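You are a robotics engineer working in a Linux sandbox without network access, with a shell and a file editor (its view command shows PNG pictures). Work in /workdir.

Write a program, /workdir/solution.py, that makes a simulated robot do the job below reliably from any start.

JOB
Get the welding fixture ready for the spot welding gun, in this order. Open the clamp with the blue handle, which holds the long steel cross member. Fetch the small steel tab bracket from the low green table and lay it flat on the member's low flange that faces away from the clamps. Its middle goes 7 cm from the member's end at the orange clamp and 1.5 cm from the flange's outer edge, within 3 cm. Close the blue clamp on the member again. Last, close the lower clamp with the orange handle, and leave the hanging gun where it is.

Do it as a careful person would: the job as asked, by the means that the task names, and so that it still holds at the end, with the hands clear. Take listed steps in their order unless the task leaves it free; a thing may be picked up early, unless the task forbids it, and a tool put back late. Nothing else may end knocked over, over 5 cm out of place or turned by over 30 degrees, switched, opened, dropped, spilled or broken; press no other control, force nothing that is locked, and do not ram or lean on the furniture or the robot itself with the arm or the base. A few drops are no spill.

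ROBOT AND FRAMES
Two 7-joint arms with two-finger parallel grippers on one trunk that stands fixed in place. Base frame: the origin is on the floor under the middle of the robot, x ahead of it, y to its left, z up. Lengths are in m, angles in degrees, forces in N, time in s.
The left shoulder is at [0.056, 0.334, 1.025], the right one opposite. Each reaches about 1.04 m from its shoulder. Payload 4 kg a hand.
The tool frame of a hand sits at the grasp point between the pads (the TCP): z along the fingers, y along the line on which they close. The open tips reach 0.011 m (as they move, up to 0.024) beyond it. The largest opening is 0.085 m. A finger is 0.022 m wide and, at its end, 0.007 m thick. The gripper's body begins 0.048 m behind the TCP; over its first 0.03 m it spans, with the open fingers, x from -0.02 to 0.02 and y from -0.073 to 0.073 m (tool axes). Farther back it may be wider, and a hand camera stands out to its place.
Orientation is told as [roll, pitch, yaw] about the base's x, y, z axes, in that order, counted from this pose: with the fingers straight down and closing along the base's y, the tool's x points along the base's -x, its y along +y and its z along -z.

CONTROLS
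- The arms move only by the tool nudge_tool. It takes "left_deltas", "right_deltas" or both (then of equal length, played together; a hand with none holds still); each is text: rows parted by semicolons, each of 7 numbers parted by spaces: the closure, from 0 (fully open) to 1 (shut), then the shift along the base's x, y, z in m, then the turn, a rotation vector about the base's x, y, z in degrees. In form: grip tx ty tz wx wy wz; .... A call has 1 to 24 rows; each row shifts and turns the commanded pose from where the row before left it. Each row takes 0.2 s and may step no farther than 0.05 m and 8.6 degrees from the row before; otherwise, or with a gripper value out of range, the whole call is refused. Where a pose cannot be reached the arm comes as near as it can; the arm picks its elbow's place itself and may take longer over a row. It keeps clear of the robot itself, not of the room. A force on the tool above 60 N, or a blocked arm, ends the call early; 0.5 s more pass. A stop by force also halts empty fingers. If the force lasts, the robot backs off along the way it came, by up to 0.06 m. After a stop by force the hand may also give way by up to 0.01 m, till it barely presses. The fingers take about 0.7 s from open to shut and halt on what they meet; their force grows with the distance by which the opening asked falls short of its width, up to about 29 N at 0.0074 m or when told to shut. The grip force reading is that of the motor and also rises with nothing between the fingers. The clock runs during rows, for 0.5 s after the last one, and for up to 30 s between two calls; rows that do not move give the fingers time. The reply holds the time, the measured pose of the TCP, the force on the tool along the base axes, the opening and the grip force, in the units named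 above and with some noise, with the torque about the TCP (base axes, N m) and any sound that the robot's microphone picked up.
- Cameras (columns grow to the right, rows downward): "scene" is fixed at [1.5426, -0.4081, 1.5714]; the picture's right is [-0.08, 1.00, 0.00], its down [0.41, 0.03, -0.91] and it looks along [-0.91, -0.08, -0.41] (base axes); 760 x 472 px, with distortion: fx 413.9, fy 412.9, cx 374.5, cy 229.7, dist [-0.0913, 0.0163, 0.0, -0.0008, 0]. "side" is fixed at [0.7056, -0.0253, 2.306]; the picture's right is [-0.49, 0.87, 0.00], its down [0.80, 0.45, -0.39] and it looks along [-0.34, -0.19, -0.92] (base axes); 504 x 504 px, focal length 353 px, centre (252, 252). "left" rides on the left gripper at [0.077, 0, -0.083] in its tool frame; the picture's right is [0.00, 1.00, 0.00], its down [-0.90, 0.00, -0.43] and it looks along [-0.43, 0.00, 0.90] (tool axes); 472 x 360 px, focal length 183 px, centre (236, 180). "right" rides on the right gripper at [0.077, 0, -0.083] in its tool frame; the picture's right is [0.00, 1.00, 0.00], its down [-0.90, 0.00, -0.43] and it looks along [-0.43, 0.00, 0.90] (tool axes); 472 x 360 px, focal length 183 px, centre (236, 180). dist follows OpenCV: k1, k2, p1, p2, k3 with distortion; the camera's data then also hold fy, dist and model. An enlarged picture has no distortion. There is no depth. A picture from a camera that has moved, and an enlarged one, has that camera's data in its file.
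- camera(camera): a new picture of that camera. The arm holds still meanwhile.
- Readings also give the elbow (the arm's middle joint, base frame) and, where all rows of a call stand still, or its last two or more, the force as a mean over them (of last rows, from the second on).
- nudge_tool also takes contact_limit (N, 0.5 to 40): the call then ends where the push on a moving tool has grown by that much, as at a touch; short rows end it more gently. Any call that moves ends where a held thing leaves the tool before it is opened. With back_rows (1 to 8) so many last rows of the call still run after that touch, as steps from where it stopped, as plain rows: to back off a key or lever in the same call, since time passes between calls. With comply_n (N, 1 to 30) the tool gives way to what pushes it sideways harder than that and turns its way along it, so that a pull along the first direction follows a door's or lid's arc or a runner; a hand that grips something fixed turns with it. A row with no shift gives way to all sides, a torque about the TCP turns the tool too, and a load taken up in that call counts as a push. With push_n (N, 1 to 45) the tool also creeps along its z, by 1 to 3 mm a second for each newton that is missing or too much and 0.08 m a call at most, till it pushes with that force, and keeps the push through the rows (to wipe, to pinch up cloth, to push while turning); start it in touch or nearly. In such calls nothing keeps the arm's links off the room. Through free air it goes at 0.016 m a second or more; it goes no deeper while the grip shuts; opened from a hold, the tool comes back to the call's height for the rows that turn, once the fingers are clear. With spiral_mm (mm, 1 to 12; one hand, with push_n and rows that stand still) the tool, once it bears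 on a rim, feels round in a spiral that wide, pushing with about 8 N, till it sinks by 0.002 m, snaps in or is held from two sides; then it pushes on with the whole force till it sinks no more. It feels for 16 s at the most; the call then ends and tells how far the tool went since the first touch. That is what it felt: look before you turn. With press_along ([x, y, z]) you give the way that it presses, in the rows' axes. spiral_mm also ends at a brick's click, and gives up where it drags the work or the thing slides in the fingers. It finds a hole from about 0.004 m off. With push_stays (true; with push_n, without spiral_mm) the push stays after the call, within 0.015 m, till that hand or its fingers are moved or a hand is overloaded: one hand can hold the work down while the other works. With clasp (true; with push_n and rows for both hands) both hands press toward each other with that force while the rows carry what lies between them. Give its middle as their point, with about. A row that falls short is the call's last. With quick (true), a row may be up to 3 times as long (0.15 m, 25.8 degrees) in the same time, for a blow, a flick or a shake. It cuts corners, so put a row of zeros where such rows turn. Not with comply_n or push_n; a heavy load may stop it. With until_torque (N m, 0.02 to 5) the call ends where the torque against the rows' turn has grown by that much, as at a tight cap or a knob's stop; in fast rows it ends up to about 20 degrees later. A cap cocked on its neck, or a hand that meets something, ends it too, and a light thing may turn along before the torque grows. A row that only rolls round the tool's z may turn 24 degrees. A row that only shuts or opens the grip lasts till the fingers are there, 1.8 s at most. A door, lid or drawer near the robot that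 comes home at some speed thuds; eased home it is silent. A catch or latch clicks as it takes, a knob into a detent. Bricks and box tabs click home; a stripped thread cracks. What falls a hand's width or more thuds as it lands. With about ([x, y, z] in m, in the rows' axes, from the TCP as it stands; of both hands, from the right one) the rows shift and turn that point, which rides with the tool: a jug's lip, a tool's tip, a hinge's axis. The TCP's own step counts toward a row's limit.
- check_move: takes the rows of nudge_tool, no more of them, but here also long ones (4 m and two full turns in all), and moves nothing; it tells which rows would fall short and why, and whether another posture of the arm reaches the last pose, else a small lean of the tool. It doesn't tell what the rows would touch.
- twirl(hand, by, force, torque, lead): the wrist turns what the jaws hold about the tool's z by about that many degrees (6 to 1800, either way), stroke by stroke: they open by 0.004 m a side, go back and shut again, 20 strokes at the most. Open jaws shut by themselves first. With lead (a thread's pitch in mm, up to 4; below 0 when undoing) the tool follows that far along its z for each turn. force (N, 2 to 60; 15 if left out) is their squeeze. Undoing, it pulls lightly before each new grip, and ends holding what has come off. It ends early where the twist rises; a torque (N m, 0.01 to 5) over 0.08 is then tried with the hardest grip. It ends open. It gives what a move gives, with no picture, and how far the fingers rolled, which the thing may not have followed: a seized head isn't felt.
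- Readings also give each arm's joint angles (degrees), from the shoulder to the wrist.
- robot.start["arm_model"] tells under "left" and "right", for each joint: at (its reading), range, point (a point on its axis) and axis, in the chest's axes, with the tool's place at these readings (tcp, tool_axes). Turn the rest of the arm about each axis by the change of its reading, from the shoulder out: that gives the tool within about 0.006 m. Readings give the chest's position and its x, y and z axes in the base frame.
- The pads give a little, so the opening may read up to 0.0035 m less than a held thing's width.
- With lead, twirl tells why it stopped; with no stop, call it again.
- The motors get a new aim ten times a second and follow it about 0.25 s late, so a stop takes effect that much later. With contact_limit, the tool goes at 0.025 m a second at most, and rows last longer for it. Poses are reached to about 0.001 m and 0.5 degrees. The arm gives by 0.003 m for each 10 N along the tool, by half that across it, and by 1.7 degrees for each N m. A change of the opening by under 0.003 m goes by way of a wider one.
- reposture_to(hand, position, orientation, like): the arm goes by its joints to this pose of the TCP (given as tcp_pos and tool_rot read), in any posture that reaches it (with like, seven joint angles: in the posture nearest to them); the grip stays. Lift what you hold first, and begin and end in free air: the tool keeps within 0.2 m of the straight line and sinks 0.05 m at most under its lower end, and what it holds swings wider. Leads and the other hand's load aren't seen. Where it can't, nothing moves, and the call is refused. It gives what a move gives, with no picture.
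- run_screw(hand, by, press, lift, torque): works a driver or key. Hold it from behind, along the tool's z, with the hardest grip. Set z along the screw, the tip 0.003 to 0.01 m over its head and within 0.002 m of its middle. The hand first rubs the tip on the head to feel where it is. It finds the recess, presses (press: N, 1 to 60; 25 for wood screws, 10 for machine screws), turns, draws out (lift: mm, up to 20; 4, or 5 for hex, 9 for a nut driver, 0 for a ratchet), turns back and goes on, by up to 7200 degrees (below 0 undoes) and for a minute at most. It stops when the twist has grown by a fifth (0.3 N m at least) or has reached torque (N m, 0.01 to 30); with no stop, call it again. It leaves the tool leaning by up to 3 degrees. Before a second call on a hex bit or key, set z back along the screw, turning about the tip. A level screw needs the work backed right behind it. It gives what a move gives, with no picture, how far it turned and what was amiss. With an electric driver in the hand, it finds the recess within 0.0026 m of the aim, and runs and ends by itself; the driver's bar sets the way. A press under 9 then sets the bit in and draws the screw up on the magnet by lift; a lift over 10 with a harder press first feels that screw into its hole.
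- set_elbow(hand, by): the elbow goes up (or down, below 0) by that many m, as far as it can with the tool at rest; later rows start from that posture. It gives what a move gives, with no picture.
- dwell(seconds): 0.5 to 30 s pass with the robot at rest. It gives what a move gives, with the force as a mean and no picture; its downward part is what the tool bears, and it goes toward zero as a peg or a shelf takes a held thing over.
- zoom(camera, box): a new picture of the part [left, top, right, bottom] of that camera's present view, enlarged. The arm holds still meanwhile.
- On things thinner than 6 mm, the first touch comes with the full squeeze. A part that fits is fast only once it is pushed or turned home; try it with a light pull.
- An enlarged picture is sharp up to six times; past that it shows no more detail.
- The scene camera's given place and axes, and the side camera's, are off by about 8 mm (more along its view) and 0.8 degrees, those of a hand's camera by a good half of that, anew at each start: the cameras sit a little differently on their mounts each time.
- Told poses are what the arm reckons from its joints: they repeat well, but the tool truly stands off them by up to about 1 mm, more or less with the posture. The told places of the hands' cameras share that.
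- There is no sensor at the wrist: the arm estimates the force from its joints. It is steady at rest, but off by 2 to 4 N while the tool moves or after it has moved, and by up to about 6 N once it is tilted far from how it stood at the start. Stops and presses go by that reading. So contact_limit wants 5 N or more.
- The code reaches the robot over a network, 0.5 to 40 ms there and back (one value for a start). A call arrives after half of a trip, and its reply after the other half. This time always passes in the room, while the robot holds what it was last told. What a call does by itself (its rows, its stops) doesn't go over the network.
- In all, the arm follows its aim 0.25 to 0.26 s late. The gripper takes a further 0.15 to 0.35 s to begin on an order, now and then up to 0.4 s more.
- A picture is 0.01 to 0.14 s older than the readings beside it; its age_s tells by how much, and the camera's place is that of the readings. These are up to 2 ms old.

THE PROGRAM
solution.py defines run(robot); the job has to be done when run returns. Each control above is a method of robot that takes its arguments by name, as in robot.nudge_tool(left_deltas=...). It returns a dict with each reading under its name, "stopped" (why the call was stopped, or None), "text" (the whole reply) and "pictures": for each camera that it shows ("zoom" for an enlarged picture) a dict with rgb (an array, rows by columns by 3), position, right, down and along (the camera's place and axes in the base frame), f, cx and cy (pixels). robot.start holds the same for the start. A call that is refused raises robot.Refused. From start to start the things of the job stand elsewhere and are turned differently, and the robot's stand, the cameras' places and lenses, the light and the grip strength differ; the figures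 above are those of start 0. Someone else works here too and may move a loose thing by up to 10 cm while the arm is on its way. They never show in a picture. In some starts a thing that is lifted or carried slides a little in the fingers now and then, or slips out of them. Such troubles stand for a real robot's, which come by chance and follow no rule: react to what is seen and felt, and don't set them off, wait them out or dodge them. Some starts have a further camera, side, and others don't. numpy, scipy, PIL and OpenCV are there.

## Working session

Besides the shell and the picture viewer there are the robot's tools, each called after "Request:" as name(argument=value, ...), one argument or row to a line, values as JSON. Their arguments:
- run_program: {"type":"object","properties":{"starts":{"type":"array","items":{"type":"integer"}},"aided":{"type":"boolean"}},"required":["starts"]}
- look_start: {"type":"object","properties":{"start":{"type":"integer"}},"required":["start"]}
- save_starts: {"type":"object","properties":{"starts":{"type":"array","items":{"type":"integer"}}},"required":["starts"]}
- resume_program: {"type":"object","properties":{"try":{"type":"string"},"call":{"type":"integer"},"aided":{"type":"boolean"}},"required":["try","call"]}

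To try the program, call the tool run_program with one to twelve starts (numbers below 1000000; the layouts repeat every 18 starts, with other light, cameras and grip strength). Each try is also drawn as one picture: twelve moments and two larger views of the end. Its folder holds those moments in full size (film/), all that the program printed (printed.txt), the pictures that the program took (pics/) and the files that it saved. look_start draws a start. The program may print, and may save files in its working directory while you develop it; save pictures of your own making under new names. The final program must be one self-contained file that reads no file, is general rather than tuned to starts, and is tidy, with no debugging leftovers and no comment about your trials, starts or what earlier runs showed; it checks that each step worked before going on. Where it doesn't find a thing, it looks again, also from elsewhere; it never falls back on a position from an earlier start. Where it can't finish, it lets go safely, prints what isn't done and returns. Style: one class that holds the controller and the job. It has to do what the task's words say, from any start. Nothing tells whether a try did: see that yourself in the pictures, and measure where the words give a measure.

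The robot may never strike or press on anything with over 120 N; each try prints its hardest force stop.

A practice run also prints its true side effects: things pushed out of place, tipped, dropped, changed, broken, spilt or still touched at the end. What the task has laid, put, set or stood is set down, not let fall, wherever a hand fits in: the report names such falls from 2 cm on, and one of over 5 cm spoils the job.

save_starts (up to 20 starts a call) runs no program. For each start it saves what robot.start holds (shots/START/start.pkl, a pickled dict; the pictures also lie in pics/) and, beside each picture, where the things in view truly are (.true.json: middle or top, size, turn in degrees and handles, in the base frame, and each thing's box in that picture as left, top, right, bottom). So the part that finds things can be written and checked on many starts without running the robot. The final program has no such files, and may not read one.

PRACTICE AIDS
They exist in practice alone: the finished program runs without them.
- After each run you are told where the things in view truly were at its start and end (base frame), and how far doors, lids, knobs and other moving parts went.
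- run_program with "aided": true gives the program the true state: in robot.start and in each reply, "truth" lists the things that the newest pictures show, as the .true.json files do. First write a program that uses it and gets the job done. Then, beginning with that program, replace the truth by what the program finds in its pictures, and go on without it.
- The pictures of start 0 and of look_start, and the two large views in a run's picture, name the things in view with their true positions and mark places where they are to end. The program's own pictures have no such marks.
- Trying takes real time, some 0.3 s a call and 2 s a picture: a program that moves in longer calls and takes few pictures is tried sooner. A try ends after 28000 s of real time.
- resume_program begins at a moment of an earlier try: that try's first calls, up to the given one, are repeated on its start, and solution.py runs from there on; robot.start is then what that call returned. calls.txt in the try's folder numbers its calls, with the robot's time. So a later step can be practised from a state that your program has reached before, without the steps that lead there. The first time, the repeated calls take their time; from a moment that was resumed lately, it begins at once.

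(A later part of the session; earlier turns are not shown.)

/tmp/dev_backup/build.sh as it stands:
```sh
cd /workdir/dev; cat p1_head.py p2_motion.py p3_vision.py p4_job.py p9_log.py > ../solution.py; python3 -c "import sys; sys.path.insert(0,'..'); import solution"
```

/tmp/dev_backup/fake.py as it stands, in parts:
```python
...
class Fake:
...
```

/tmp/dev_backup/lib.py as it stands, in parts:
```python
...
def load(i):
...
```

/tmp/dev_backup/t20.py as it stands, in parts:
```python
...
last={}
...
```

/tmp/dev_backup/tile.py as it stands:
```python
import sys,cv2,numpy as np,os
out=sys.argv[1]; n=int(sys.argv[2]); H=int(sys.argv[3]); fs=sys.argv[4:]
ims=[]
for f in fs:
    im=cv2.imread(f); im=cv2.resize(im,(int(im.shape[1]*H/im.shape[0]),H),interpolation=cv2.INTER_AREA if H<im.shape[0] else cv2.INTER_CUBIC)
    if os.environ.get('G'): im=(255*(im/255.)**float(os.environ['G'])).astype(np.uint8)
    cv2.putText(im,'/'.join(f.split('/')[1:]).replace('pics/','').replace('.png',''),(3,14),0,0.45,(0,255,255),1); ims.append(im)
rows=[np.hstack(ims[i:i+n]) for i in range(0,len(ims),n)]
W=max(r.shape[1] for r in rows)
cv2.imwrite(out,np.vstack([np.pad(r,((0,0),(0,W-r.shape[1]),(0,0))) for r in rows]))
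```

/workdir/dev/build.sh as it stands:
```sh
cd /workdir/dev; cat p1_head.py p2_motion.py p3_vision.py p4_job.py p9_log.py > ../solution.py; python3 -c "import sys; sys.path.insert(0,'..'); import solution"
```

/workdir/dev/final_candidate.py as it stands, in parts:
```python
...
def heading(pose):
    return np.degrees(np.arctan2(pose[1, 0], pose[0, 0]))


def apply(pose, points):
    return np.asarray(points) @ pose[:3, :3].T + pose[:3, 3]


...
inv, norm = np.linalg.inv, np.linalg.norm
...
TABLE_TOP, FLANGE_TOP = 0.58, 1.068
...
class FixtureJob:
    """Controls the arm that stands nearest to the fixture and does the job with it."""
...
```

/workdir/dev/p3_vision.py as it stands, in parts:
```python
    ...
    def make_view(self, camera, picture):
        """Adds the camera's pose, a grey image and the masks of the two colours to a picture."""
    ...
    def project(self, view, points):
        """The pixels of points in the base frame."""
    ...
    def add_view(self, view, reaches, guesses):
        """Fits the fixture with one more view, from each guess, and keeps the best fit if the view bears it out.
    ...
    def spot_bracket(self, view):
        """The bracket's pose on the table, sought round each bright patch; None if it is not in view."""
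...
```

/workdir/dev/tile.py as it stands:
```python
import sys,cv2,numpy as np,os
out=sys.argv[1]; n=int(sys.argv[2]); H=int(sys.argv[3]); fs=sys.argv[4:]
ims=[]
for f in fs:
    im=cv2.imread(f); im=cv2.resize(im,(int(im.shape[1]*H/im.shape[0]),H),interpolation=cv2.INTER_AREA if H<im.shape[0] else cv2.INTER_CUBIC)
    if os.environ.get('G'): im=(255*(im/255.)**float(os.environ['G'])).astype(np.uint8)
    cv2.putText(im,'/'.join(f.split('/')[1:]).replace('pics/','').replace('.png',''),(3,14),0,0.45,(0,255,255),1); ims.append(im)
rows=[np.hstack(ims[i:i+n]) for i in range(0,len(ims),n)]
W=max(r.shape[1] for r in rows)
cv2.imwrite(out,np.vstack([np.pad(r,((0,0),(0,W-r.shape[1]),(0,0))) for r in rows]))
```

Request:
run_program(
  starts=[5004,5005,5006,5007,5008,5009,5010,5011,5012,5013,5014,5015],
)

```text
start 5004: the program ran to its end; ended at 193 s after 74 calls; force stops 0; side effects: none; picture: runs/029_start5004/film.png
truly, at the start (base frame, m): blue clamp handle middle [0.451, -0.75, 1.278], turned to -0.0 degrees (shut 0.0, open 88.0); steel tab bracket middle [0.664, -0.513, 0.591], turned 90.0 degrees; weld spot on the fixture's member top [0.638, -0.622, 1.068], turned 90.0 degrees; orange clamp handle middle [0.463, -0.407, 0.88], turned to 88.0 degrees (shut 0.0, open 88.0); rack roller middle [0.625, 0.573, 0.882], turned to 0.0 degrees (shut 0.0, open 360.0); rack roller middle [0.625, 0.67, 0.903], turned to 0.0 degrees (shut 0.0, open 360.0); rack roller middle [0.625, 0.475, 0.861], turned to -2.0 degrees (shut 0.0, open 360.0); blue clamp arm middle [0.539, -0.75, 1.185], turned to -0.2 degrees (shut -3.0, open 91.0); orange clamp arm middle [0.463, -0.488, 0.936], turned to 88.0 degrees (shut -3.0, open 91.0); rack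 roller middle [0.625, 0.768, 0.924], turned to 0.0 degrees (shut 0.0, open 360.0); steel cross member middle [0.58, -0.71, 1.084], turned 90.0 degrees; rack roller middle [0.625, 0.377, 0.841], turned to -1.9 degrees (shut 0.0, open 360.0)
truly, at the end (base frame, m): blue clamp handle middle [0.451, -0.75, 1.278], turned to -0.0 degrees (shut 0.0, open 88.0); steel tab bracket middle [0.64, -0.62, 1.078], turned 89.0 degrees; weld spot on the fixture's member top [0.638, -0.622, 1.068], turned 90.0 degrees; orange clamp handle middle [0.463, -0.486, 0.954], turned to -0.0 degrees (shut 0.0, open 88.0); rack roller middle [0.625, 0.573, 0.882], turned to 0.0 degrees (shut 0.0, open 360.0); rack roller middle [0.625, 0.67, 0.903], turned to 0.0 degrees (shut 0.0, open 360.0); rack roller middle [0.625, 0.475, 0.861], turned to -2.0 degrees (shut 0.0, open 360.0); blue clamp arm middle [0.539, -0.75, 1.185], turned to -0.2 degrees (shut -3.0, open 91.0); orange clamp arm middle [0.463, -0.545, 0.875], turned to -0.6 degrees (shut -3.0, open 91.0); rack roller middle [0.625, 0.768, 0.924], turned to 0.0 degrees (shut 0.0, open 360.0); steel cross member middle [0.58, -0.71, 1.084], turned 90.0 degrees; rack roller middle [0.625, 0.377, 0.841], turned to -1.9 degrees (shut 0.0, open 360.0)
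truly, parts that move: blue clamp handle turns from 0 (shut) to 88 (open) degrees: -0 at the start, -0 to 88 on the way, -0 at the end; orange clamp handle turns from 0 (shut) to 88 (open) degrees: 88 at the start, 0 to 88 on the way, -0 at the end; rack roller turns from 0 (shut) to 360 (open) degrees: 0 at the start, 0 to 0 on the way, 0 at the end; rack roller turns from 0 (shut) to 360 (open) degrees: 0 at the start, 0 to 0 on the way, 0 at the end; rack roller turns from 0 (shut) to 360 (open) degrees: -2 at the start, -2 to -2 on the way, -2 at the end; blue clamp arm turns from -3 (shut) to 91 (open) degrees: -0.2 at the start, -0.2 to 88 on the way, -0.2 at the end; orange clamp arm turns from -3 (shut) to 91 (open) degrees: 88 at the start, -0.6 to 88 on the way, -0.6 at the end; rack roller turns from 0 (shut) to 360 (open) degrees: 0 at the start, 0 to 0 on the way, 0 at the end

start 5005: the program ran to its end; ended at 195 s after 72 calls; force stops 0; side effects: none; picture: runs/029_start5005/film.png
truly, at the start (base frame, m): blue clamp handle middle [0.451, -0.65, 1.278], turned to -0.0 degrees (shut 0.0, open 88.0); steel tab bracket middle [0.787, -0.459, 0.591], turned 90.0 degrees; weld spot on the fixture's member top [0.638, -0.522, 1.068], turned 90.0 degrees; orange clamp handle middle [0.463, -0.307, 0.88], turned to 88.0 degrees (shut 0.0, open 88.0); rack roller middle [0.625, 0.584, 0.43], turned to 0.0 degrees (shut 0.0, open 360.0); rack roller middle [0.625, 0.485, 0.421], turned to 0.0 degrees (shut 0.0, open 360.0); rack roller middle [0.625, 0.684, 0.439], turned to 0.0 degrees (shut 0.0, open 360.0); blue clamp arm middle [0.539, -0.65, 1.185], turned to -0.2 degrees (shut -3.0, open 91.0); rack roller middle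 [0.625, 0.385, 0.412], turned to 0.0 degrees (shut 0.0, open 360.0); steel cross member middle [0.58, -0.61, 1.084], turned 90.0 degrees; rack roller middle [0.625, 0.783, 0.447], turned to 0.0 degrees (shut 0.0, open 360.0); orange clamp arm middle [0.463, -0.388, 0.936], turned to 88.0 degrees (shut -3.0, open 91.0); rack roller middle [0.625, 0.285, 0.404], turned to 0.0 degrees (shut 0.0, open 360.0)
truly, at the end (base frame, m): blue clamp handle middle [0.451, -0.65, 1.278], turned to -0.0 degrees (shut 0.0, open 88.0); steel tab bracket middle [0.64, -0.52, 1.078], turned 90.0 degrees; weld spot on the fixture's member top [0.638, -0.522, 1.068], turned 90.0 degrees; orange clamp handle middle [0.463, -0.386, 0.954], turned to -0.0 degrees (shut 0.0, open 88.0); rack roller middle [0.625, 0.584, 0.43], turned to 0.0 degrees (shut 0.0, open 360.0); rack roller middle [0.625, 0.485, 0.421], turned to 0.0 degrees (shut 0.0, open 360.0); rack roller middle [0.625, 0.684, 0.439], turned to 0.0 degrees (shut 0.0, open 360.0); blue clamp arm middle [0.539, -0.65, 1.185], turned to -0.2 degrees (shut -3.0, open 91.0); rack roller middle [0.625, 0.385, 0.412], turned to 0.0 degrees (shut 0.0, open 360.0); steel cross member middle [0.58, -0.61, 1.084], turned 90.0 degrees; rack roller middle [0.625, 0.783, 0.447], turned to 0.0 degrees (shut 0.0, open 360.0); orange clamp arm middle [0.463, -0.445, 0.875], turned to -0.6 degrees (shut -3.0, open 91.0); rack roller middle [0.625, 0.285, 0.404], turned to 0.0 degrees (shut 0.0, open 360.0)
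truly, parts that move: blue clamp handle turns from 0 (shut) to 88 (open) degrees: -0 at the start, -0 to 88 on the way, -0 at the end; orange clamp handle turns from 0 (shut) to 88 (open) degrees: 88 at the start, -0 to 88 on the way, -0 at the end; rack roller turns from 0 (shut) to 360 (open) degrees: 0 at the start, 0 to 0 on the way, 0 at the end; rack roller turns from 0 (shut) to 360 (open) degrees: 0 at the start, 0 to 0 on the way, 0 at the end; rack roller turns from 0 (shut) to 360 (open) degrees: 0 at the start, 0 to 0 on the way, 0 at the end; blue clamp arm turns from -3 (shut) to 91 (open) degrees: -0.2 at the start, -0.2 to 88 on the way, -0.2 at the end; rack roller turns from 0 (shut) to 360 (open) degrees: 0 at the start, 0 to 0 on the way, 0 at the end; rack roller turns from 0 (shut) to 360 (open) degrees: 0 at the start, 0 to 0 on the way, 0 at the end

start 5006: the program ran to its end; ended at 200 s after 76 calls; force stops 0; side effects: none; picture: runs/029_start5006/film.png
truly, at the start (base frame, m): blue clamp handle middle [0.451, -0.65, 1.278], turned to -0.0 degrees (shut 0.0, open 88.0); steel tab bracket middle [0.826, -0.454, 0.591], turned 90.0 degrees; weld spot on the fixture's member top [0.638, -0.522, 1.068], turned 90.0 degrees; orange clamp handle middle [0.463, -0.307, 0.88], turned to 88.0 degrees (shut 0.0, open 88.0); rack roller middle [0.625, 0.584, 0.43], turned to 0.0 degrees (shut 0.0, open 360.0); rack roller middle [0.625, 0.485, 0.421], turned to 0.0 degrees (shut 0.0, open 360.0); rack roller middle [0.625, 0.684, 0.439], turned to 0.0 degrees (shut 0.0, open 360.0); blue clamp arm middle [0.539, -0.65, 1.185], turned to -0.2 degrees (shut -3.0, open 91.0); rack roller middle [0.625, 0.385,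 0.412], turned to 0.0 degrees (shut 0.0, open 360.0); steel cross member middle [0.58, -0.61, 1.084], turned 90.0 degrees; rack roller middle [0.625, 0.783, 0.447], turned to 0.0 degrees (shut 0.0, open 360.0); orange clamp arm middle [0.463, -0.388, 0.936], turned to 88.0 degrees (shut -3.0, open 91.0); rack roller middle [0.625, 0.285, 0.404], turned to 0.0 degrees (shut 0.0, open 360.0)
truly, at the end (base frame, m): blue clamp handle middle [0.451, -0.65, 1.278], turned to -0.0 degrees (shut 0.0, open 88.0); steel tab bracket middle [0.639, -0.52, 1.078], turned 90.0 degrees; weld spot on the fixture's member top [0.638, -0.522, 1.068], turned 90.0 degrees; orange clamp handle middle [0.463, -0.386, 0.954], turned to 0.0 degrees (shut 0.0, open 88.0); rack roller middle [0.625, 0.584, 0.43], turned to 0.0 degrees (shut 0.0, open 360.0); rack roller middle [0.625, 0.485, 0.421], turned to 0.0 degrees (shut 0.0, open 360.0); rack roller middle [0.625, 0.684, 0.439], turned to 0.0 degrees (shut 0.0, open 360.0); blue clamp arm middle [0.539, -0.65, 1.185], turned to -0.2 degrees (shut -3.0, open 91.0); rack roller middle [0.625, 0.385, 0.412], turned to 0.0 degrees (shut 0.0, open 360.0); steel cross member middle [0.58, -0.61, 1.084], turned 90.0 degrees; rack roller middle [0.625, 0.783, 0.447], turned to 0.0 degrees (shut 0.0, open 360.0); orange clamp arm middle [0.463, -0.445, 0.875], turned to -0.6 degrees (shut -3.0, open 91.0); rack roller middle [0.625, 0.285, 0.404], turned to 0.0 degrees (shut 0.0, open 360.0)
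truly, parts that move: blue clamp handle turns from 0 (shut) to 88 (open) degrees: -0 at the start, -0 to 88 on the way, -0 at the end; orange clamp handle turns from 0 (shut) to 88 (open) degrees: 88 at the start, -0 to 88 on the way, 0 at the end; rack roller turns from 0 (shut) to 360 (open) degrees: 0 at the start, 0 to 0 on the way, 0 at the end; rack roller turns from 0 (shut) to 360 (open) degrees: 0 at the start, 0 to 0 on the way, 0 at the end; rack roller turns from 0 (shut) to 360 (open) degrees: 0 at the start, 0 to 0 on the way, 0 at the end; blue clamp arm turns from -3 (shut) to 91 (open) degrees: -0.2 at the start, -0.2 to 88 on the way, -0.2 at the end; rack roller turns from 0 (shut) to 360 (open) degrees: 0 at the start, 0 to 0 on the way, 0 at the end; rack roller turns from 0 (shut) to 360 (open) degrees: 0 at the start, 0 to 0 on the way, 0 at the end

start 5007: the program ran to its end; ended at 211 s after 77 calls; force stops 0; side effects: none; picture: runs/029_start5007/film.png
truly, at the start (base frame, m): blue clamp handle middle [0.637, 0.142, 1.278], turned to -0.0 degrees (shut 0.0, open 88.0); steel tab bracket middle [0.742, 0.534, 0.591], turned 135.0 degrees; weld spot on the fixture's member top [0.679, 0.365, 1.068], turned 135.0 degrees; orange clamp handle middle [0.403, 0.393, 0.88], turned to 88.0 degrees (shut 0.0, open 88.0); orange clamp arm middle [0.46, 0.336, 0.936], turned to 88.0 degrees (shut -3.0, open 91.0); steel cross member middle [0.7, 0.262, 1.084], turned 135.0 degrees; blue clamp arm middle [0.699, 0.204, 1.185], turned to -0.2 degrees (shut -3.0, open 91.0)
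truly, at the end (base frame, m): blue clamp handle middle [0.637, 0.142, 1.278], turned to -0.0 degrees (shut 0.0, open 88.0); steel tab bracket middle [0.678, 0.367, 1.078], turned 134.0 degrees; weld spot on the fixture's member top [0.679, 0.365, 1.068], turned 135.0 degrees; orange clamp handle middle [0.459, 0.337, 0.954], turned to 0.0 degrees (shut 0.0, open 88.0); orange clamp arm middle [0.501, 0.295, 0.875], turned to -0.6 degrees (shut -3.0, open 91.0); steel cross member middle [0.7, 0.262, 1.084], turned 135.0 degrees; blue clamp arm middle [0.699, 0.204, 1.185], turned to -0.2 degrees (shut -3.0, open 91.0)
truly, parts that move: blue clamp handle turns from 0 (shut) to 88 (open) degrees: -0 at the start, -0 to 87.4 on the way, -0 at the end; orange clamp handle turns from 0 (shut) to 88 (open) degrees: 88 at the start, 0 to 88 on the way, 0 at the end; orange clamp arm turns from -3 (shut) to 91 (open) degrees: 88 at the start, -0.6 to 88 on the way, -0.6 at the end; blue clamp arm turns from -3 (shut) to 91 (open) degrees: -0.2 at the start, -0.2 to 87 on the way, -0.2 at the end; rack roller turns from 0 (shut) to 360 (open) degrees: -1.7 at the start, -1.7 to -1.7 on the way, -1.7 at the end

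start 5008: the program ran to its end; ended at 190 s after 75 calls; force stops 0; side effects: none; picture: runs/029_start5008/film.png
truly, at the start (base frame, m): blue clamp handle middle [0.501, -0.6, 1.278], turned to -0.0 degrees (shut 0.0, open 88.0); steel tab bracket middle [0.796, -0.408, 0.591], turned 90.0 degrees; weld spot on the fixture's member top [0.688, -0.472, 1.068], turned 90.0 degrees; orange clamp handle middle [0.513, -0.257, 0.88], turned to 88.0 degrees (shut 0.0, open 88.0); orange clamp arm middle [0.513, -0.338, 0.936], turned to 88.0 degrees (shut -3.0, open 91.0); steel cross member middle [0.63, -0.56, 1.084], turned 90.0 degrees; blue clamp arm middle [0.589, -0.6, 1.185], turned to -0.2 degrees (shut -3.0, open 91.0)
truly, at the end (base frame, m): blue clamp handle middle [0.501, -0.6, 1.278], turned to -0.0 degrees (shut 0.0, open 88.0); steel tab bracket middle [0.689, -0.469, 1.078], turned 90.0 degrees; weld spot on the fixture's member top [0.688, -0.472, 1.068], turned 90.0 degrees; orange clamp handle middle [0.513, -0.336, 0.954], turned to -0.0 degrees (shut 0.0, open 88.0); orange clamp arm middle [0.513, -0.395, 0.875], turned to -0.6 degrees (shut -3.0, open 91.0); steel cross member middle [0.63, -0.56, 1.084], turned 90.0 degrees; blue clamp arm middle [0.589, -0.6, 1.185], turned to -0.2 degrees (shut -3.0, open 91.0)
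truly, parts that move: blue clamp handle turns from 0 (shut) to 88 (open) degrees: -0 at the start, -0 to 88 on the way, -0 at the end; orange clamp handle turns from 0 (shut) to 88 (open) degrees: 88 at the start, -0 to 88 on the way, -0 at the end; orange clamp arm turns from -3 (shut) to 91 (open) degrees: 88 at the start, -0.6 to 88 on the way, -0.6 at the end; blue clamp arm turns from -3 (shut) to 91 (open) degrees: -0.2 at the start, -0.2 to 88 on the way, -0.2 at the end; rack roller turns from 0 (shut) to 360 (open) degrees: -1.7 at the start, -1.7 to -1.7 on the way, -1.7 at the end; rack roller turns from 0 (shut) to 360 (open) degrees: -1.7 at the start, -1.7 to -1.7 on the way, -1.7 at the end; rack roller turns from 0 (shut) to 360 (open) degrees: -1.8 at the start, -1.8 to -1.8 on the way, -1.8 at the end

start 5009: the program ran to its end; ended at 174 s after 71 calls; force stops 0; side effects: none; picture: runs/029_start5009/film.png
truly, at the start (base frame, m): blue clamp handle middle [0.451, -0.75, 1.278], turned to -0.0 degrees (shut 0.0, open 88.0); steel tab bracket middle [0.654, -0.505, 0.591], turned 90.0 degrees; weld spot on the fixture's member top [0.638, -0.622, 1.068], turned 90.0 degrees; orange clamp handle middle [0.463, -0.407, 0.88], turned to 88.0 degrees (shut 0.0, open 88.0); rack roller middle [0.625, 0.573, 0.882], turned to 0.0 degrees (shut 0.0, open 360.0); rack roller middle [0.625, 0.67, 0.903], turned to 0.0 degrees (shut 0.0, open 360.0); rack roller middle [0.625, 0.475, 0.861], turned to -2.0 degrees (shut 0.0, open 360.0); blue clamp arm middle [0.539, -0.75, 1.185], turned to -0.2 degrees (shut -3.0, open 91.0); orange clamp arm middle [0.463, -0.488, 0.936], turned to 88.0 degrees (shut -3.0, open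 91.0); rack roller middle [0.625, 0.768, 0.924], turned to 0.0 degrees (shut 0.0, open 360.0); steel cross member middle [0.58, -0.71, 1.084], turned 90.0 degrees; rack roller middle [0.625, 0.377, 0.841], turned to -1.9 degrees (shut 0.0, open 360.0)
truly, at the end (base frame, m): blue clamp handle middle [0.451, -0.75, 1.278], turned to -0.0 degrees (shut 0.0, open 88.0); steel tab bracket middle [0.639, -0.62, 1.078], turned 89.0 degrees; weld spot on the fixture's member top [0.638, -0.622, 1.068], turned 90.0 degrees; orange clamp handle middle [0.463, -0.486, 0.954], turned to -0.0 degrees (shut 0.0, open 88.0); rack roller middle [0.625, 0.573, 0.882], turned to 0.0 degrees (shut 0.0, open 360.0); rack roller middle [0.625, 0.67, 0.903], turned to 0.0 degrees (shut 0.0, open 360.0); rack roller middle [0.625, 0.475, 0.861], turned to -2.0 degrees (shut 0.0, open 360.0); blue clamp arm middle [0.539, -0.75, 1.185], turned to -0.2 degrees (shut -3.0, open 91.0); orange clamp arm middle [0.463, -0.545, 0.875], turned to -0.6 degrees (shut -3.0, open 91.0); rack roller middle [0.625, 0.768, 0.924], turned to 0.0 degrees (shut 0.0, open 360.0); steel cross member middle [0.58, -0.71, 1.084], turned 90.0 degrees; rack roller middle [0.625, 0.377, 0.841], turned to -1.9 degrees (shut 0.0, open 360.0)
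truly, parts that move: blue clamp handle turns from 0 (shut) to 88 (open) degrees: -0 at the start, -0 to 88 on the way, -0 at the end; orange clamp handle turns from 0 (shut) to 88 (open) degrees: 88 at the start, -0 to 88 on the way, -0 at the end; rack roller turns from 0 (shut) to 360 (open) degrees: 0 at the start, 0 to 0 on the way, 0 at the end; rack roller turns from 0 (shut) to 360 (open) degrees: 0 at the start, 0 to 0 on the way, 0 at the end; rack roller turns from 0 (shut) to 360 (open) degrees: -2 at the start, -2 to -2 on the way, -2 at the end; blue clamp arm turns from -3 (shut) to 91 (open) degrees: -0.2 at the start, -0.2 to 88 on the way, -0.2 at the end; orange clamp arm turns from -3 (shut) to 91 (open) degrees: 88 at the start, -0.6 to 88 on the way, -0.6 at the end; rack roller turns from 0 (shut) to 360 (open) degrees: 0 at the start, 0 to 0 on the way, 0 at the end

start 5010: the program ran to its end; ended at 172 s after 71 calls; force stops 0; side effects: none; picture: runs/029_start5010/film.png
truly, at the start (base frame, m): blue clamp handle middle [0.451, -0.65, 1.278], turned to -0.0 degrees (shut 0.0, open 88.0); steel tab bracket middle [0.664, -0.439, 0.591], turned 90.0 degrees; weld spot on the fixture's member top [0.638, -0.522, 1.068], turned 90.0 degrees; orange clamp handle middle [0.463, -0.307, 0.88], turned to 88.0 degrees (shut 0.0, open 88.0); rack roller middle [0.625, 0.584, 0.43], turned to 0.0 degrees (shut 0.0, open 360.0); rack roller middle [0.625, 0.485, 0.421], turned to 0.0 degrees (shut 0.0, open 360.0); rack roller middle [0.625, 0.684, 0.439], turned to 0.0 degrees (shut 0.0, open 360.0); blue clamp arm middle [0.539, -0.65, 1.185], turned to -0.2 degrees (shut -3.0, open 91.0); rack roller middle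 [0.625, 0.385, 0.412], turned to 0.0 degrees (shut 0.0, open 360.0); steel cross member middle [0.58, -0.61, 1.084], turned 90.0 degrees; orange clamp arm middle [0.463, -0.388, 0.936], turned to 88.0 degrees (shut -3.0, open 91.0); rack roller middle [0.625, 0.285, 0.404], turned to 0.0 degrees (shut 0.0, open 360.0)
truly, at the end (base frame, m): blue clamp handle middle [0.451, -0.65, 1.278], turned to -0.0 degrees (shut 0.0, open 88.0); steel tab bracket middle [0.64, -0.518, 1.078], turned 90.0 degrees; weld spot on the fixture's member top [0.638, -0.522, 1.068], turned 90.0 degrees; orange clamp handle middle [0.463, -0.386, 0.954], turned to -0.0 degrees (shut 0.0, open 88.0); rack roller middle [0.625, 0.584, 0.43], turned to 0.0 degrees (shut 0.0, open 360.0); rack roller middle [0.625, 0.485, 0.421], turned to 0.0 degrees (shut 0.0, open 360.0); rack roller middle [0.625, 0.684, 0.439], turned to 0.0 degrees (shut 0.0, open 360.0); blue clamp arm middle [0.539, -0.65, 1.185], turned to -0.2 degrees (shut -3.0, open 91.0); rack roller middle [0.625, 0.385, 0.412], turned to 0.0 degrees (shut 0.0, open 360.0); steel cross member middle [0.58, -0.61, 1.084], turned 90.0 degrees; orange clamp arm middle [0.463, -0.445, 0.875], turned to -0.6 degrees (shut -3.0, open 91.0); rack roller middle [0.625, 0.285, 0.404], turned to 0.0 degrees (shut 0.0, open 360.0)
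truly, parts that move: blue clamp handle turns from 0 (shut) to 88 (open) degrees: -0 at the start, -0 to 88 on the way, -0 at the end; orange clamp handle turns from 0 (shut) to 88 (open) degrees: 88 at the start, -0 to 88 on the way, -0 at the end; rack roller turns from 0 (shut) to 360 (open) degrees: 0 at the start, 0 to 0 on the way, 0 at the end; rack roller turns from 0 (shut) to 360 (open) degrees: 0 at the start, 0 to 0 on the way, 0 at the end; rack roller turns from 0 (shut) to 360 (open) degrees: 0 at the start, 0 to 0 on the way, 0 at the end; blue clamp arm turns from -3 (shut) to 91 (open) degrees: -0.2 at the start, -0.2 to 88 on the way, -0.2 at the end; rack roller turns from 0 (shut) to 360 (open) degrees: 0 at the start, 0 to 0 on the way, 0 at the end; orange clamp arm turns from -3 (shut) to 91 (open) degrees: 88 at the start, -0.6 to 88 on the way, -0.6 at the end

start 5011: the program ran to its end; ended at 228 s after 91 calls; force stops 0; side effects: none; picture: runs/029_start5011/film.png
truly, at the start (base frame, m): blue clamp handle middle [0.637, 0.142, 1.278], turned to -0.0 degrees (shut 0.0, open 88.0); steel tab bracket middle [0.642, 0.477, 0.591], turned 135.0 degrees; weld spot on the fixture's member top [0.679, 0.365, 1.068], turned 135.0 degrees; orange clamp handle middle [0.403, 0.393, 0.88], turned to 88.0 degrees (shut 0.0, open 88.0); orange clamp arm middle [0.46, 0.336, 0.936], turned to 88.0 degrees (shut -3.0, open 91.0); steel cross member middle [0.7, 0.262, 1.084], turned 135.0 degrees; blue clamp arm middle [0.699, 0.204, 1.185], turned to -0.2 degrees (shut -3.0, open 91.0)
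truly, at the end (base frame, m): blue clamp handle middle [0.637, 0.142, 1.278], turned to -0.0 degrees (shut 0.0, open 88.0); steel tab bracket middle [0.675, 0.364, 1.078], turned 135.0 degrees; weld spot on the fixture's member top [0.679, 0.365, 1.068], turned 135.0 degrees; orange clamp handle middle [0.459, 0.337, 0.954], turned to -0.0 degrees (shut 0.0, open 88.0); orange clamp arm middle [0.501, 0.295, 0.875], turned to -0.6 degrees (shut -3.0, open 91.0); steel cross member middle [0.7, 0.262, 1.084], turned 135.0 degrees; blue clamp arm middle [0.699, 0.204, 1.185], turned to -0.2 degrees (shut -3.0, open 91.0)
truly, parts that move: blue clamp handle turns from 0 (shut) to 88 (open) degrees: -0 at the start, -0 to 87.7 on the way, -0 at the end; orange clamp handle turns from 0 (shut) to 88 (open) degrees: 88 at the start, -0 to 88 on the way, -0 at the end; orange clamp arm turns from -3 (shut) to 91 (open) degrees: 88 at the start, -0.6 to 88 on the way, -0.6 at the end; blue clamp arm turns from -3 (shut) to 91 (open) degrees: -0.2 at the start, -0.2 to 87.6 on the way, -0.2 at the end; rack roller turns from 0 (shut) to 360 (open) degrees: -1.7 at the start, -1.7 to -1.7 on the way, -1.7 at the end

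start 5012: the program ran to its end; ended at 267 s after 107 calls; force stops 0; side effects: none; picture: runs/029_start5012/film.png
truly, at the start (base frame, m): blue clamp handle middle [0.451, -0.75, 1.278], turned to -0.0 degrees (shut 0.0, open 88.0); steel tab bracket middle [0.721, -0.55, 0.591], turned 90.0 degrees; weld spot on the fixture's member top [0.638, -0.622, 1.068], turned 90.0 degrees; orange clamp handle middle [0.463, -0.407, 0.88], turned to 88.0 degrees (shut 0.0, open 88.0); rack roller middle [0.625, 0.573, 0.882], turned to 0.0 degrees (shut 0.0, open 360.0); rack roller middle [0.625, 0.67, 0.903], turned to 0.0 degrees (shut 0.0, open 360.0); rack roller middle [0.625, 0.475, 0.861], turned to -2.0 degrees (shut 0.0, open 360.0); blue clamp arm middle [0.539, -0.75, 1.185], turned to -0.2 degrees (shut -3.0, open 91.0); orange clamp arm middle [0.463, -0.488, 0.936], turned to 88.0 degrees (shut -3.0, open 91.0); rack roller middle [0.625, 0.768, 0.924], turned to 0.0 degrees (shut 0.0, open 360.0); steel cross member middle [0.58, -0.71, 1.084], turned 90.0 degrees; rack roller middle [0.625, 0.377, 0.841], turned to -1.9 degrees (shut 0.0, open 360.0)
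truly, at the end (base frame, m): blue clamp handle middle [0.451, -0.75, 1.278], turned to -0.0 degrees (shut 0.0, open 88.0); steel tab bracket middle [0.637, -0.619, 1.078], turned 90.0 degrees; weld spot on the fixture's member top [0.638, -0.622, 1.068], turned 90.0 degrees; orange clamp handle middle [0.463, -0.486, 0.954], turned to -0.0 degrees (shut 0.0, open 88.0); rack roller middle [0.625, 0.573, 0.882], turned to 0.0 degrees (shut 0.0, open 360.0); rack roller middle [0.625, 0.67, 0.903], turned to 0.0 degrees (shut 0.0, open 360.0); rack roller middle [0.625, 0.475, 0.861], turned to -2.0 degrees (shut 0.0, open 360.0); blue clamp arm middle [0.539, -0.75, 1.185], turned to -0.2 degrees (shut -3.0, open 91.0); orange clamp arm middle [0.463, -0.545, 0.875], turned to -0.6 degrees (shut -3.0, open 91.0); rack roller middle [0.625, 0.768, 0.924], turned to 0.0 degrees (shut 0.0, open 360.0); steel cross member middle [0.58, -0.71, 1.084], turned 90.0 degrees; rack roller middle [0.625, 0.377, 0.841], turned to -1.9 degrees (shut 0.0, open 360.0)
truly, parts that move: blue clamp handle turns from 0 (shut) to 88 (open) degrees: -0 at the start, -0 to 87.3 on the way, -0 at the end; orange clamp handle turns from 0 (shut) to 88 (open) degrees: 88 at the start, -0 to 88 on the way, -0 at the end; rack roller turns from 0 (shut) to 360 (open) degrees: 0 at the start, 0 to 0 on the way, 0 at the end; rack roller turns from 0 (shut) to 360 (open) degrees: 0 at the start, 0 to 0 on the way, 0 at the end; rack roller turns from 0 (shut) to 360 (open) degrees: -2 at the start, -2 to -2 on the way, -2 at the end; blue clamp arm turns from -3 (shut) to 91 (open) degrees: -0.2 at the start, -0.2 to 86.9 on the way, -0.2 at the end; orange clamp arm turns from -3 (shut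) to 91 (open) degrees: 88 at the start, -0.6 to 88 on the way, -0.6 at the end; rack roller turns from 0 (shut) to 360 (open) degrees: 0 at the start, 0 to 0 on the way, 0 at the end

start 5013: the program ran to its end; ended at 204 s after 77 calls; force stops 0; side effects: none; picture: runs/029_start5013/film.png
truly, at the start (base frame, m): blue clamp handle middle [0.5, 0.601, 1.278], turned to -0.0 degrees (shut 0.0, open 88.0); steel tab bracket middle [0.291, 0.827, 0.591], turned -180.0 degrees; weld spot on the fixture's member top [0.372, 0.788, 1.068], turned -180.0 degrees; orange clamp handle middle [0.157, 0.613, 0.88], turned to 88.0 degrees (shut 0.0, open 88.0); orange clamp arm middle [0.238, 0.613, 0.936], turned to 88.0 degrees (shut -3.0, open 91.0); steel cross member middle [0.46, 0.73, 1.084], turned 180.0 degrees; blue clamp arm middle [0.5, 0.689, 1.185], turned to -0.2 degrees (shut -3.0, open 91.0)
truly, at the end (base frame, m): blue clamp handle middle [0.5, 0.601, 1.278], turned to -0.0 degrees (shut 0.0, open 88.0); steel tab bracket middle [0.37, 0.791, 1.078], turned 180.0 degrees; weld spot on the fixture's member top [0.372, 0.788, 1.068], turned -180.0 degrees; orange clamp handle middle [0.236, 0.613, 0.954], turned to 0.1 degrees (shut 0.0, open 88.0); orange clamp arm middle [0.295, 0.613, 0.875], turned to -0.6 degrees (shut -3.0, open 91.0); steel cross member middle [0.46, 0.73, 1.084], turned 180.0 degrees; blue clamp arm middle [0.5, 0.689, 1.185], turned to -0.2 degrees (shut -3.0, open 91.0)
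truly, parts that move: blue clamp handle turns from 0 (shut) to 88 (open) degrees: -0 at the start, -0 to 87.8 on the way, -0 at the end; orange clamp handle turns from 0 (shut) to 88 (open) degrees: 88 at the start, 0.1 to 88 on the way, 0.1 at the end; orange clamp arm turns from -3 (shut) to 91 (open) degrees: 88 at the start, -0.6 to 88 on the way, -0.6 at the end; blue clamp arm turns from -3 (shut) to 91 (open) degrees: -0.2 at the start, -0.2 to 87.6 on the way, -0.2 at the end; rack roller turns from 0 (shut) to 360 (open) degrees: -1.7 at the start, -1.7 to -1.7 on the way, -1.7 at the end

start 5014: the program ran to its end; ended at 194 s after 75 calls; force stops 0; side effects: none; picture: runs/029_start5014/film.png
truly, at the start (base frame, m): blue clamp handle middle [0.451, -0.65, 1.278], turned to -0.0 degrees (shut 0.0, open 88.0); steel tab bracket middle [0.662, -0.451, 0.591], turned 90.0 degrees; weld spot on the fixture's member top [0.638, -0.522, 1.068], turned 90.0 degrees; orange clamp handle middle [0.463, -0.307, 0.88], turned to 88.0 degrees (shut 0.0, open 88.0); rack roller middle [0.625, 0.485, 0.421], turned to 0.0 degrees (shut 0.0, open 360.0); rack roller middle [0.625, 0.684, 0.439], turned to 0.0 degrees (shut 0.0, open 360.0); blue clamp arm middle [0.539, -0.65, 1.185], turned to -0.2 degrees (shut -3.0, open 91.0); rack roller middle [0.625, 0.385, 0.412], turned to 0.0 degrees (shut 0.0, open 360.0); steel cross member middle [0.58, -0.61, 1.084], turned 90.0 degrees; rack roller middle [0.625, 0.783, 0.447], turned to 0.0 degrees (shut 0.0, open 360.0); orange clamp arm middle [0.463, -0.388, 0.936], turned to 88.0 degrees (shut -3.0, open 91.0); rack roller middle [0.625, 0.285, 0.404], turned to 0.0 degrees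 (shut 0.0, open 360.0)
truly, at the end (base frame, m): blue clamp handle middle [0.451, -0.65, 1.278], turned to -0.0 degrees (shut 0.0, open 88.0); steel tab bracket middle [0.637, -0.519, 1.078], turned 90.0 degrees; weld spot on the fixture's member top [0.638, -0.522, 1.068], turned 90.0 degrees; orange clamp handle middle [0.463, -0.386, 0.954], turned to -0.0 degrees (shut 0.0, open 88.0); rack roller middle [0.625, 0.485, 0.421], turned to 0.0 degrees (shut 0.0, open 360.0); rack roller middle [0.625, 0.684, 0.439], turned to 0.0 degrees (shut 0.0, open 360.0); blue clamp arm middle [0.539, -0.65, 1.185], turned to -0.2 degrees (shut -3.0, open 91.0); rack roller middle [0.625, 0.385, 0.412], turned to 0.0 degrees (shut 0.0, open 360.0); steel cross member middle [0.58, -0.61, 1.084], turned 90.0 degrees; rack roller middle [0.625, 0.783, 0.447], turned to 0.0 degrees (shut 0.0, open 360.0); orange clamp arm middle [0.463, -0.445, 0.875], turned to -0.6 degrees (shut -3.0, open 91.0); rack roller middle [0.625, 0.285, 0.404], turned to 0.0 degrees (shut 0.0, open 360.0)
truly, parts that move: blue clamp handle turns from 0 (shut) to 88 (open) degrees: -0 at the start, -0 to 88 on the way, -0 at the end; orange clamp handle turns from 0 (shut) to 88 (open) degrees: 88 at the start, -0 to 88 on the way, -0 at the end; rack roller turns from 0 (shut) to 360 (open) degrees: 0 at the start, 0 to 0 on the way, 0 at the end; rack roller turns from 0 (shut) to 360 (open) degrees: 0 at the start, 0 to 0 on the way, 0 at the end; blue clamp arm turns from -3 (shut) to 91 (open) degrees: -0.2 at the start, -0.2 to 88 on the way, -0.2 at the end; rack roller turns from 0 (shut) to 360 (open) degrees: 0 at the start, 0 to 0 on the way, 0 at the end; rack roller turns from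 0 (shut) to 360 (open) degrees: 0 at the start, 0 to 0 on the way, 0 at the end; orange clamp arm turns from -3 (shut) to 91 (open) degrees: 88 at the start, -0.6 to 88 on the way, -0.6 at the end

start 5015: the program ran to its end; ended at 201 s after 79 calls; force stops 0; side effects: none; picture: runs/029_start5015/film.png
truly, at the start (base frame, m): blue clamp handle middle [0.451, -0.65, 1.278], turned to -0.0 degrees (shut 0.0, open 88.0); steel tab bracket middle [0.742, -0.439, 0.591], turned 90.0 degrees; weld spot on the fixture's member top [0.638, -0.522, 1.068], turned 90.0 degrees; orange clamp handle middle [0.463, -0.307, 0.88], turned to 88.0 degrees (shut 0.0, open 88.0); rack roller middle [0.625, 0.584, 0.43], turned to 0.0 degrees (shut 0.0, open 360.0); rack roller middle [0.625, 0.485, 0.421], turned to 0.0 degrees (shut 0.0, open 360.0); rack roller middle [0.625, 0.684, 0.439], turned to 0.0 degrees (shut 0.0, open 360.0); blue clamp arm middle [0.539, -0.65, 1.185], turned to -0.2 degrees (shut -3.0, open 91.0); rack roller middle [0.625, 0.385, 0.412], turned to 0.0 degrees (shut 0.0, open 360.0); steel cross member middle [0.58, -0.61, 1.084], turned 90.0 degrees; rack roller middle [0.625, 0.783, 0.447], turned to 0.0 degrees (shut 0.0, open 360.0); orange clamp arm middle [0.463, -0.388, 0.936], turned to 88.0 degrees (shut -3.0, open 91.0); rack roller middle [0.625, 0.285, 0.404], turned to 0.0 degrees (shut 0.0, open 360.0)
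truly, at the end (base frame, m): blue clamp handle middle [0.451, -0.65, 1.278], turned to -0.0 degrees (shut 0.0, open 88.0); steel tab bracket middle [0.641, -0.519, 1.078], turned 90.0 degrees; weld spot on the fixture's member top [0.638, -0.522, 1.068], turned 90.0 degrees; orange clamp handle middle [0.463, -0.386, 0.954], turned to -0.0 degrees (shut 0.0, open 88.0); rack roller middle [0.625, 0.584, 0.43], turned to 0.0 degrees (shut 0.0, open 360.0); rack roller middle [0.625, 0.485, 0.421], turned to 0.0 degrees (shut 0.0, open 360.0); rack roller middle [0.625, 0.684, 0.439], turned to 0.0 degrees (shut 0.0, open 360.0); blue clamp arm middle [0.539, -0.65, 1.185], turned to -0.2 degrees (shut -3.0, open 91.0); rack roller middle [0.625, 0.385, 0.412], turned to 0.0 degrees (shut 0.0, open 360.0); steel cross member middle [0.58, -0.61, 1.084], turned 90.0 degrees; rack roller middle [0.625, 0.783, 0.447], turned to 0.0 degrees (shut 0.0, open 360.0); orange clamp arm middle [0.463, -0.445, 0.875], turned to -0.6 degrees (shut -3.0, open 91.0); rack roller middle [0.625, 0.285, 0.404], turned to 0.0 degrees (shut 0.0, open 360.0)
truly, parts that move: blue clamp handle turns from 0 (shut) to 88 (open) degrees: -0 at the start, -0 to 87.3 on the way, -0 at the end; orange clamp handle turns from 0 (shut) to 88 (open) degrees: 88 at the start, -0 to 88 on the way, -0 at the end; rack roller turns from 0 (shut) to 360 (open) degrees: 0 at the start, 0 to 0 on the way, 0 at the end; rack roller turns from 0 (shut) to 360 (open) degrees: 0 at the start, 0 to 0 on the way, 0 at the end; rack roller turns from 0 (shut) to 360 (open) degrees: 0 at the start, 0 to 0 on the way, 0 at the end; blue clamp arm turns from -3 (shut) to 91 (open) degrees: -0.2 at the start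, -0.2 to 86.8 on the way, -0.2 at the end; rack roller turns from 0 (shut) to 360 (open) degrees: 0 at the start, 0 to 0 on the way, 0 at the end; rack roller turns from 0 (shut) to 360 (open) degrees: 0 at the start, 0 to 0 on the way, 0 at the end
```

```bash
cd /workdir && for s in 5011 5012; do echo $s; awk '{printf "%s:%s ", $1, substr($4,1,3)}' runs/029_start$s/calls.txt; echo; python3 dev/tile.py /tmp/p$s.png 6 190 $(ls runs/029_start$s/pics/*.png | tail -n +7); done
```

```text
5011
1:zoo 2:zoo 3:rep 4:rep 5:zoo 6:rep 7:rep 8:rep 9:zoo 10:rep 11:rep 12:rep 13:rep 14:rep 15:zoo 16:nud 17:rep 18:rep 19:nud 20:nud 21:nud 22:nud 23:nud 24:nud 25:nud 26:nud 27:zoo 28:rep 29:rep 30:rep 31:cam 32:zoo 33:nud 34:rep 35:zoo 36:nud 37:nud 38:nud 39:nud 40:nud 41:zoo 42:nud 43:zoo 44:nud 45:nud 46:nud 47:nud 48:zoo 49:rep 50:rep 51:cam 52:zoo 53:rep 54:rep 55:zoo 56:nud 57:rep 58:rep 59:rep 60:rep 61:nud 62:nud 63:nud 64:nud 65:nud 66:nud 67:nud 68:nud 69:zoo 70:nud 71:rep 72:rep 73:rep 74:rep 75:nud 76:nud 77:nud 78:nud 79:nud 80:nud 81:nud 82:cam 83:rep 84:rep 85:zoo 86:rep 87:zoo 88:nud 89:rep 90:rep 91:rep 
5012
1:zoo 2:zoo 3:rep 4:zoo 5:rep 6:zoo 7:rep 8:zoo 9:nud 10:rep 11:nud 12:nud 13:nud 14:nud 15:nud 16:nud 17:nud 18:nud 19:zoo 20:rep 21:rep 22:rep 23:rep 24:cam 25:zoo 26:nud 27:rep 28:zoo 29:nud 30:nud 31:nud 32:nud 33:nud 34:rep 35:cam 36:zoo 37:rep 38:rep 39:zoo 40:rep 41:rep 42:cam 43:zoo 44:rep 45:cam 46:zoo 47:nud 48:rep 49:zoo 50:nud 51:nud 52:nud 53:nud 54:nud 55:zoo 56:nud 57:zoo 58:nud 59:nud 60:nud 61:nud 62:zoo 63:nud 64:rep 65:rep 66:rep 67:rep 68:rep 69:nud 70:nud 71:nud 72:nud 73:nud 74:nud 75:nud 76:nud 77:zoo 78:nud 79:rep 80:rep 81:nud 82:nud 83:nud 84:nud 85:nud 86:nud 87:nud 88:nud 89:zoo 90:nud 91:rep 92:rep 93:nud 94:nud 95:nud 96:nud 97:nud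 98:nud 99:nud 100:cam 101:rep 102:rep 103:zoo 104:rep 105:zoo 106:nud 107:rep 
```

View /tmp/p5011.png

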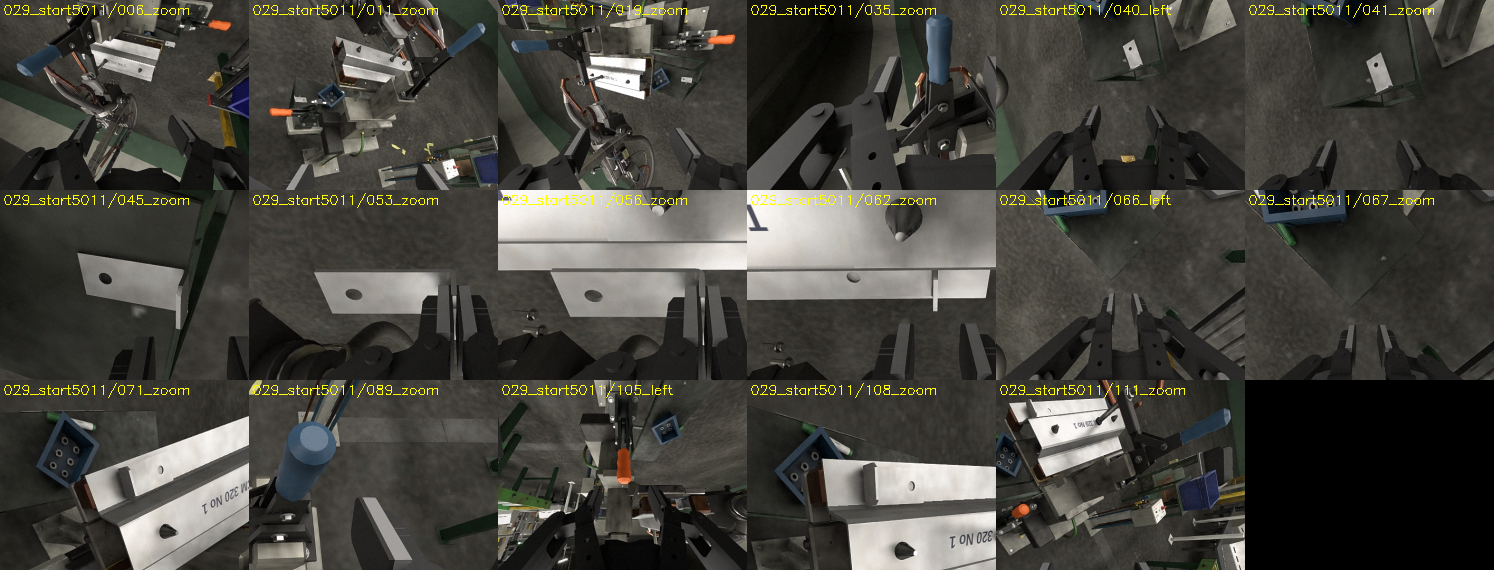

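View /tmp/p5012.png

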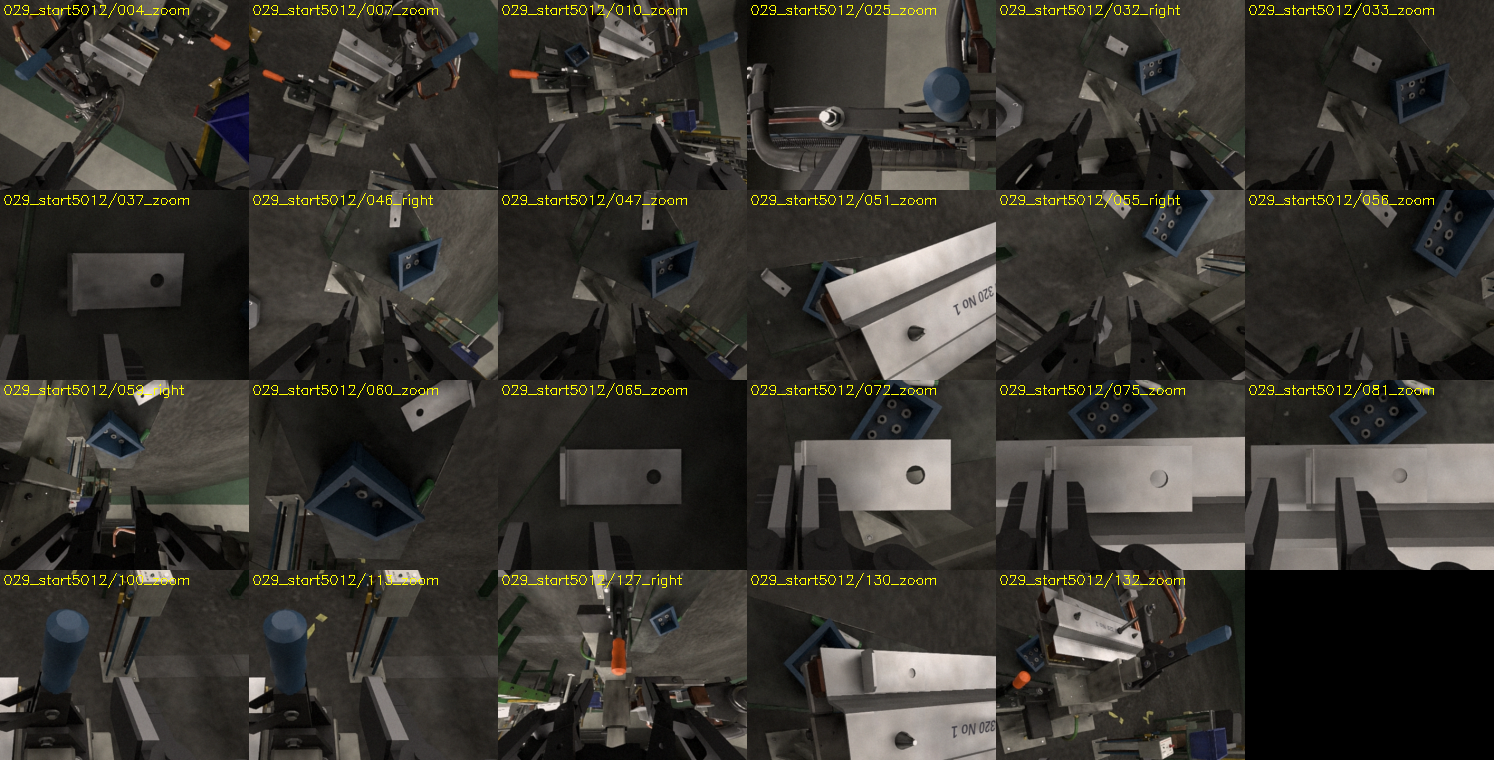

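```bash
cd /workdir/dev && sh build.sh && cat > t34.py <<'E'
from t20 import *
import json
def pic(p):
    d=json.load(open(p+'.json')); d['rgb']=cv2.imread(p+'.png')[:,:,::-1]; return d
r=Fake(8); j=FixtureJob(r); j.hand='right'; j.fixture=r.F
D='/workdir/runs/029_start5012/pics/'
for f in ('004','007','010'): j.add_view(j.make_view('right',pic(D+f+'_zoom')),(0.02,0.015),[j.fixture])
for f,m in (('032_right',.19),('033_zoom',.19),('046_right',.19),('047_zoom',.19),('055_right',.19),('056_zoom',.19),('059_right',.05),('060_zoom',.05)):
    v=j.make_view('right',pic(D+f)); j.spot_bracket(v); P=last['a'][1]
    area=apply(j.fixture,list(itertools.product((.16,.4),(m-.1,m+.09),[TABLE_TOP])))
    print(f,(inv(j.fixture)@v['pose'])[:3,3].round(2),apply(inv(j.fixture),P[:3,3]).round(3),round(heading(P)),last['a'][3][-2:],j.project(v,area).round().tolist())
E
python3 t34.py
```

```text
032_right [0.24 0.32 0.88] [0.273 0.202 0.58 ] 91 [0.27, 0.6] [[252.0, 168.0], [155.0, 138.0], [314.0, 42.0], [213.0, -60.0]]
033_zoom [0.24 0.32 0.88] [0.272 0.201 0.58 ] 91 [0.25, 0.56] [[261.0, 218.0], [135.0, 179.0], [341.0, 54.0], [211.0, -77.0]]
046_right [0.24 0.32 0.82] [0.351 0.162 0.58 ] 28 [0.29, 0.38] [[255.0, 178.0], [140.0, 150.0], [325.0, 33.0], [211.0, -111.0]]
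047_zoom [0.24 0.32 0.82] [0.351 0.162 0.58 ] 28 [0.19, 0.4] [[260.0, 190.0], [138.0, 160.0], [336.0, 35.0], [213.0, -119.0]]
055_right [0.3  0.26 0.88] [0.352 0.161 0.58 ] 28 [0.21, 0.4] [[308.0, 132.0], [215.0, 181.0], [263.0, -48.0], [123.0, 21.0]]
056_zoom [0.3  0.26 0.88] [0.351 0.161 0.58 ] 28 [0.31, 0.37] [[356.0, 171.0], [235.0, 234.0], [297.0, -61.0], [116.0, 28.0]]
059_right [0.3  0.32 0.82] [0.353 0.161 0.58 ] 28 [0.37, 0.57] [[184.0, 128.0], [136.0, 49.0], [289.0, 123.0], [320.0, 34.0]]
060_zoom [0.3  0.32 0.82] [0.353 0.161 0.581] 27 [0.3, 0.54] [[151.0, 259.0], [53.0, 100.0], [362.0, 249.0], [424.0, 70.0]]
```

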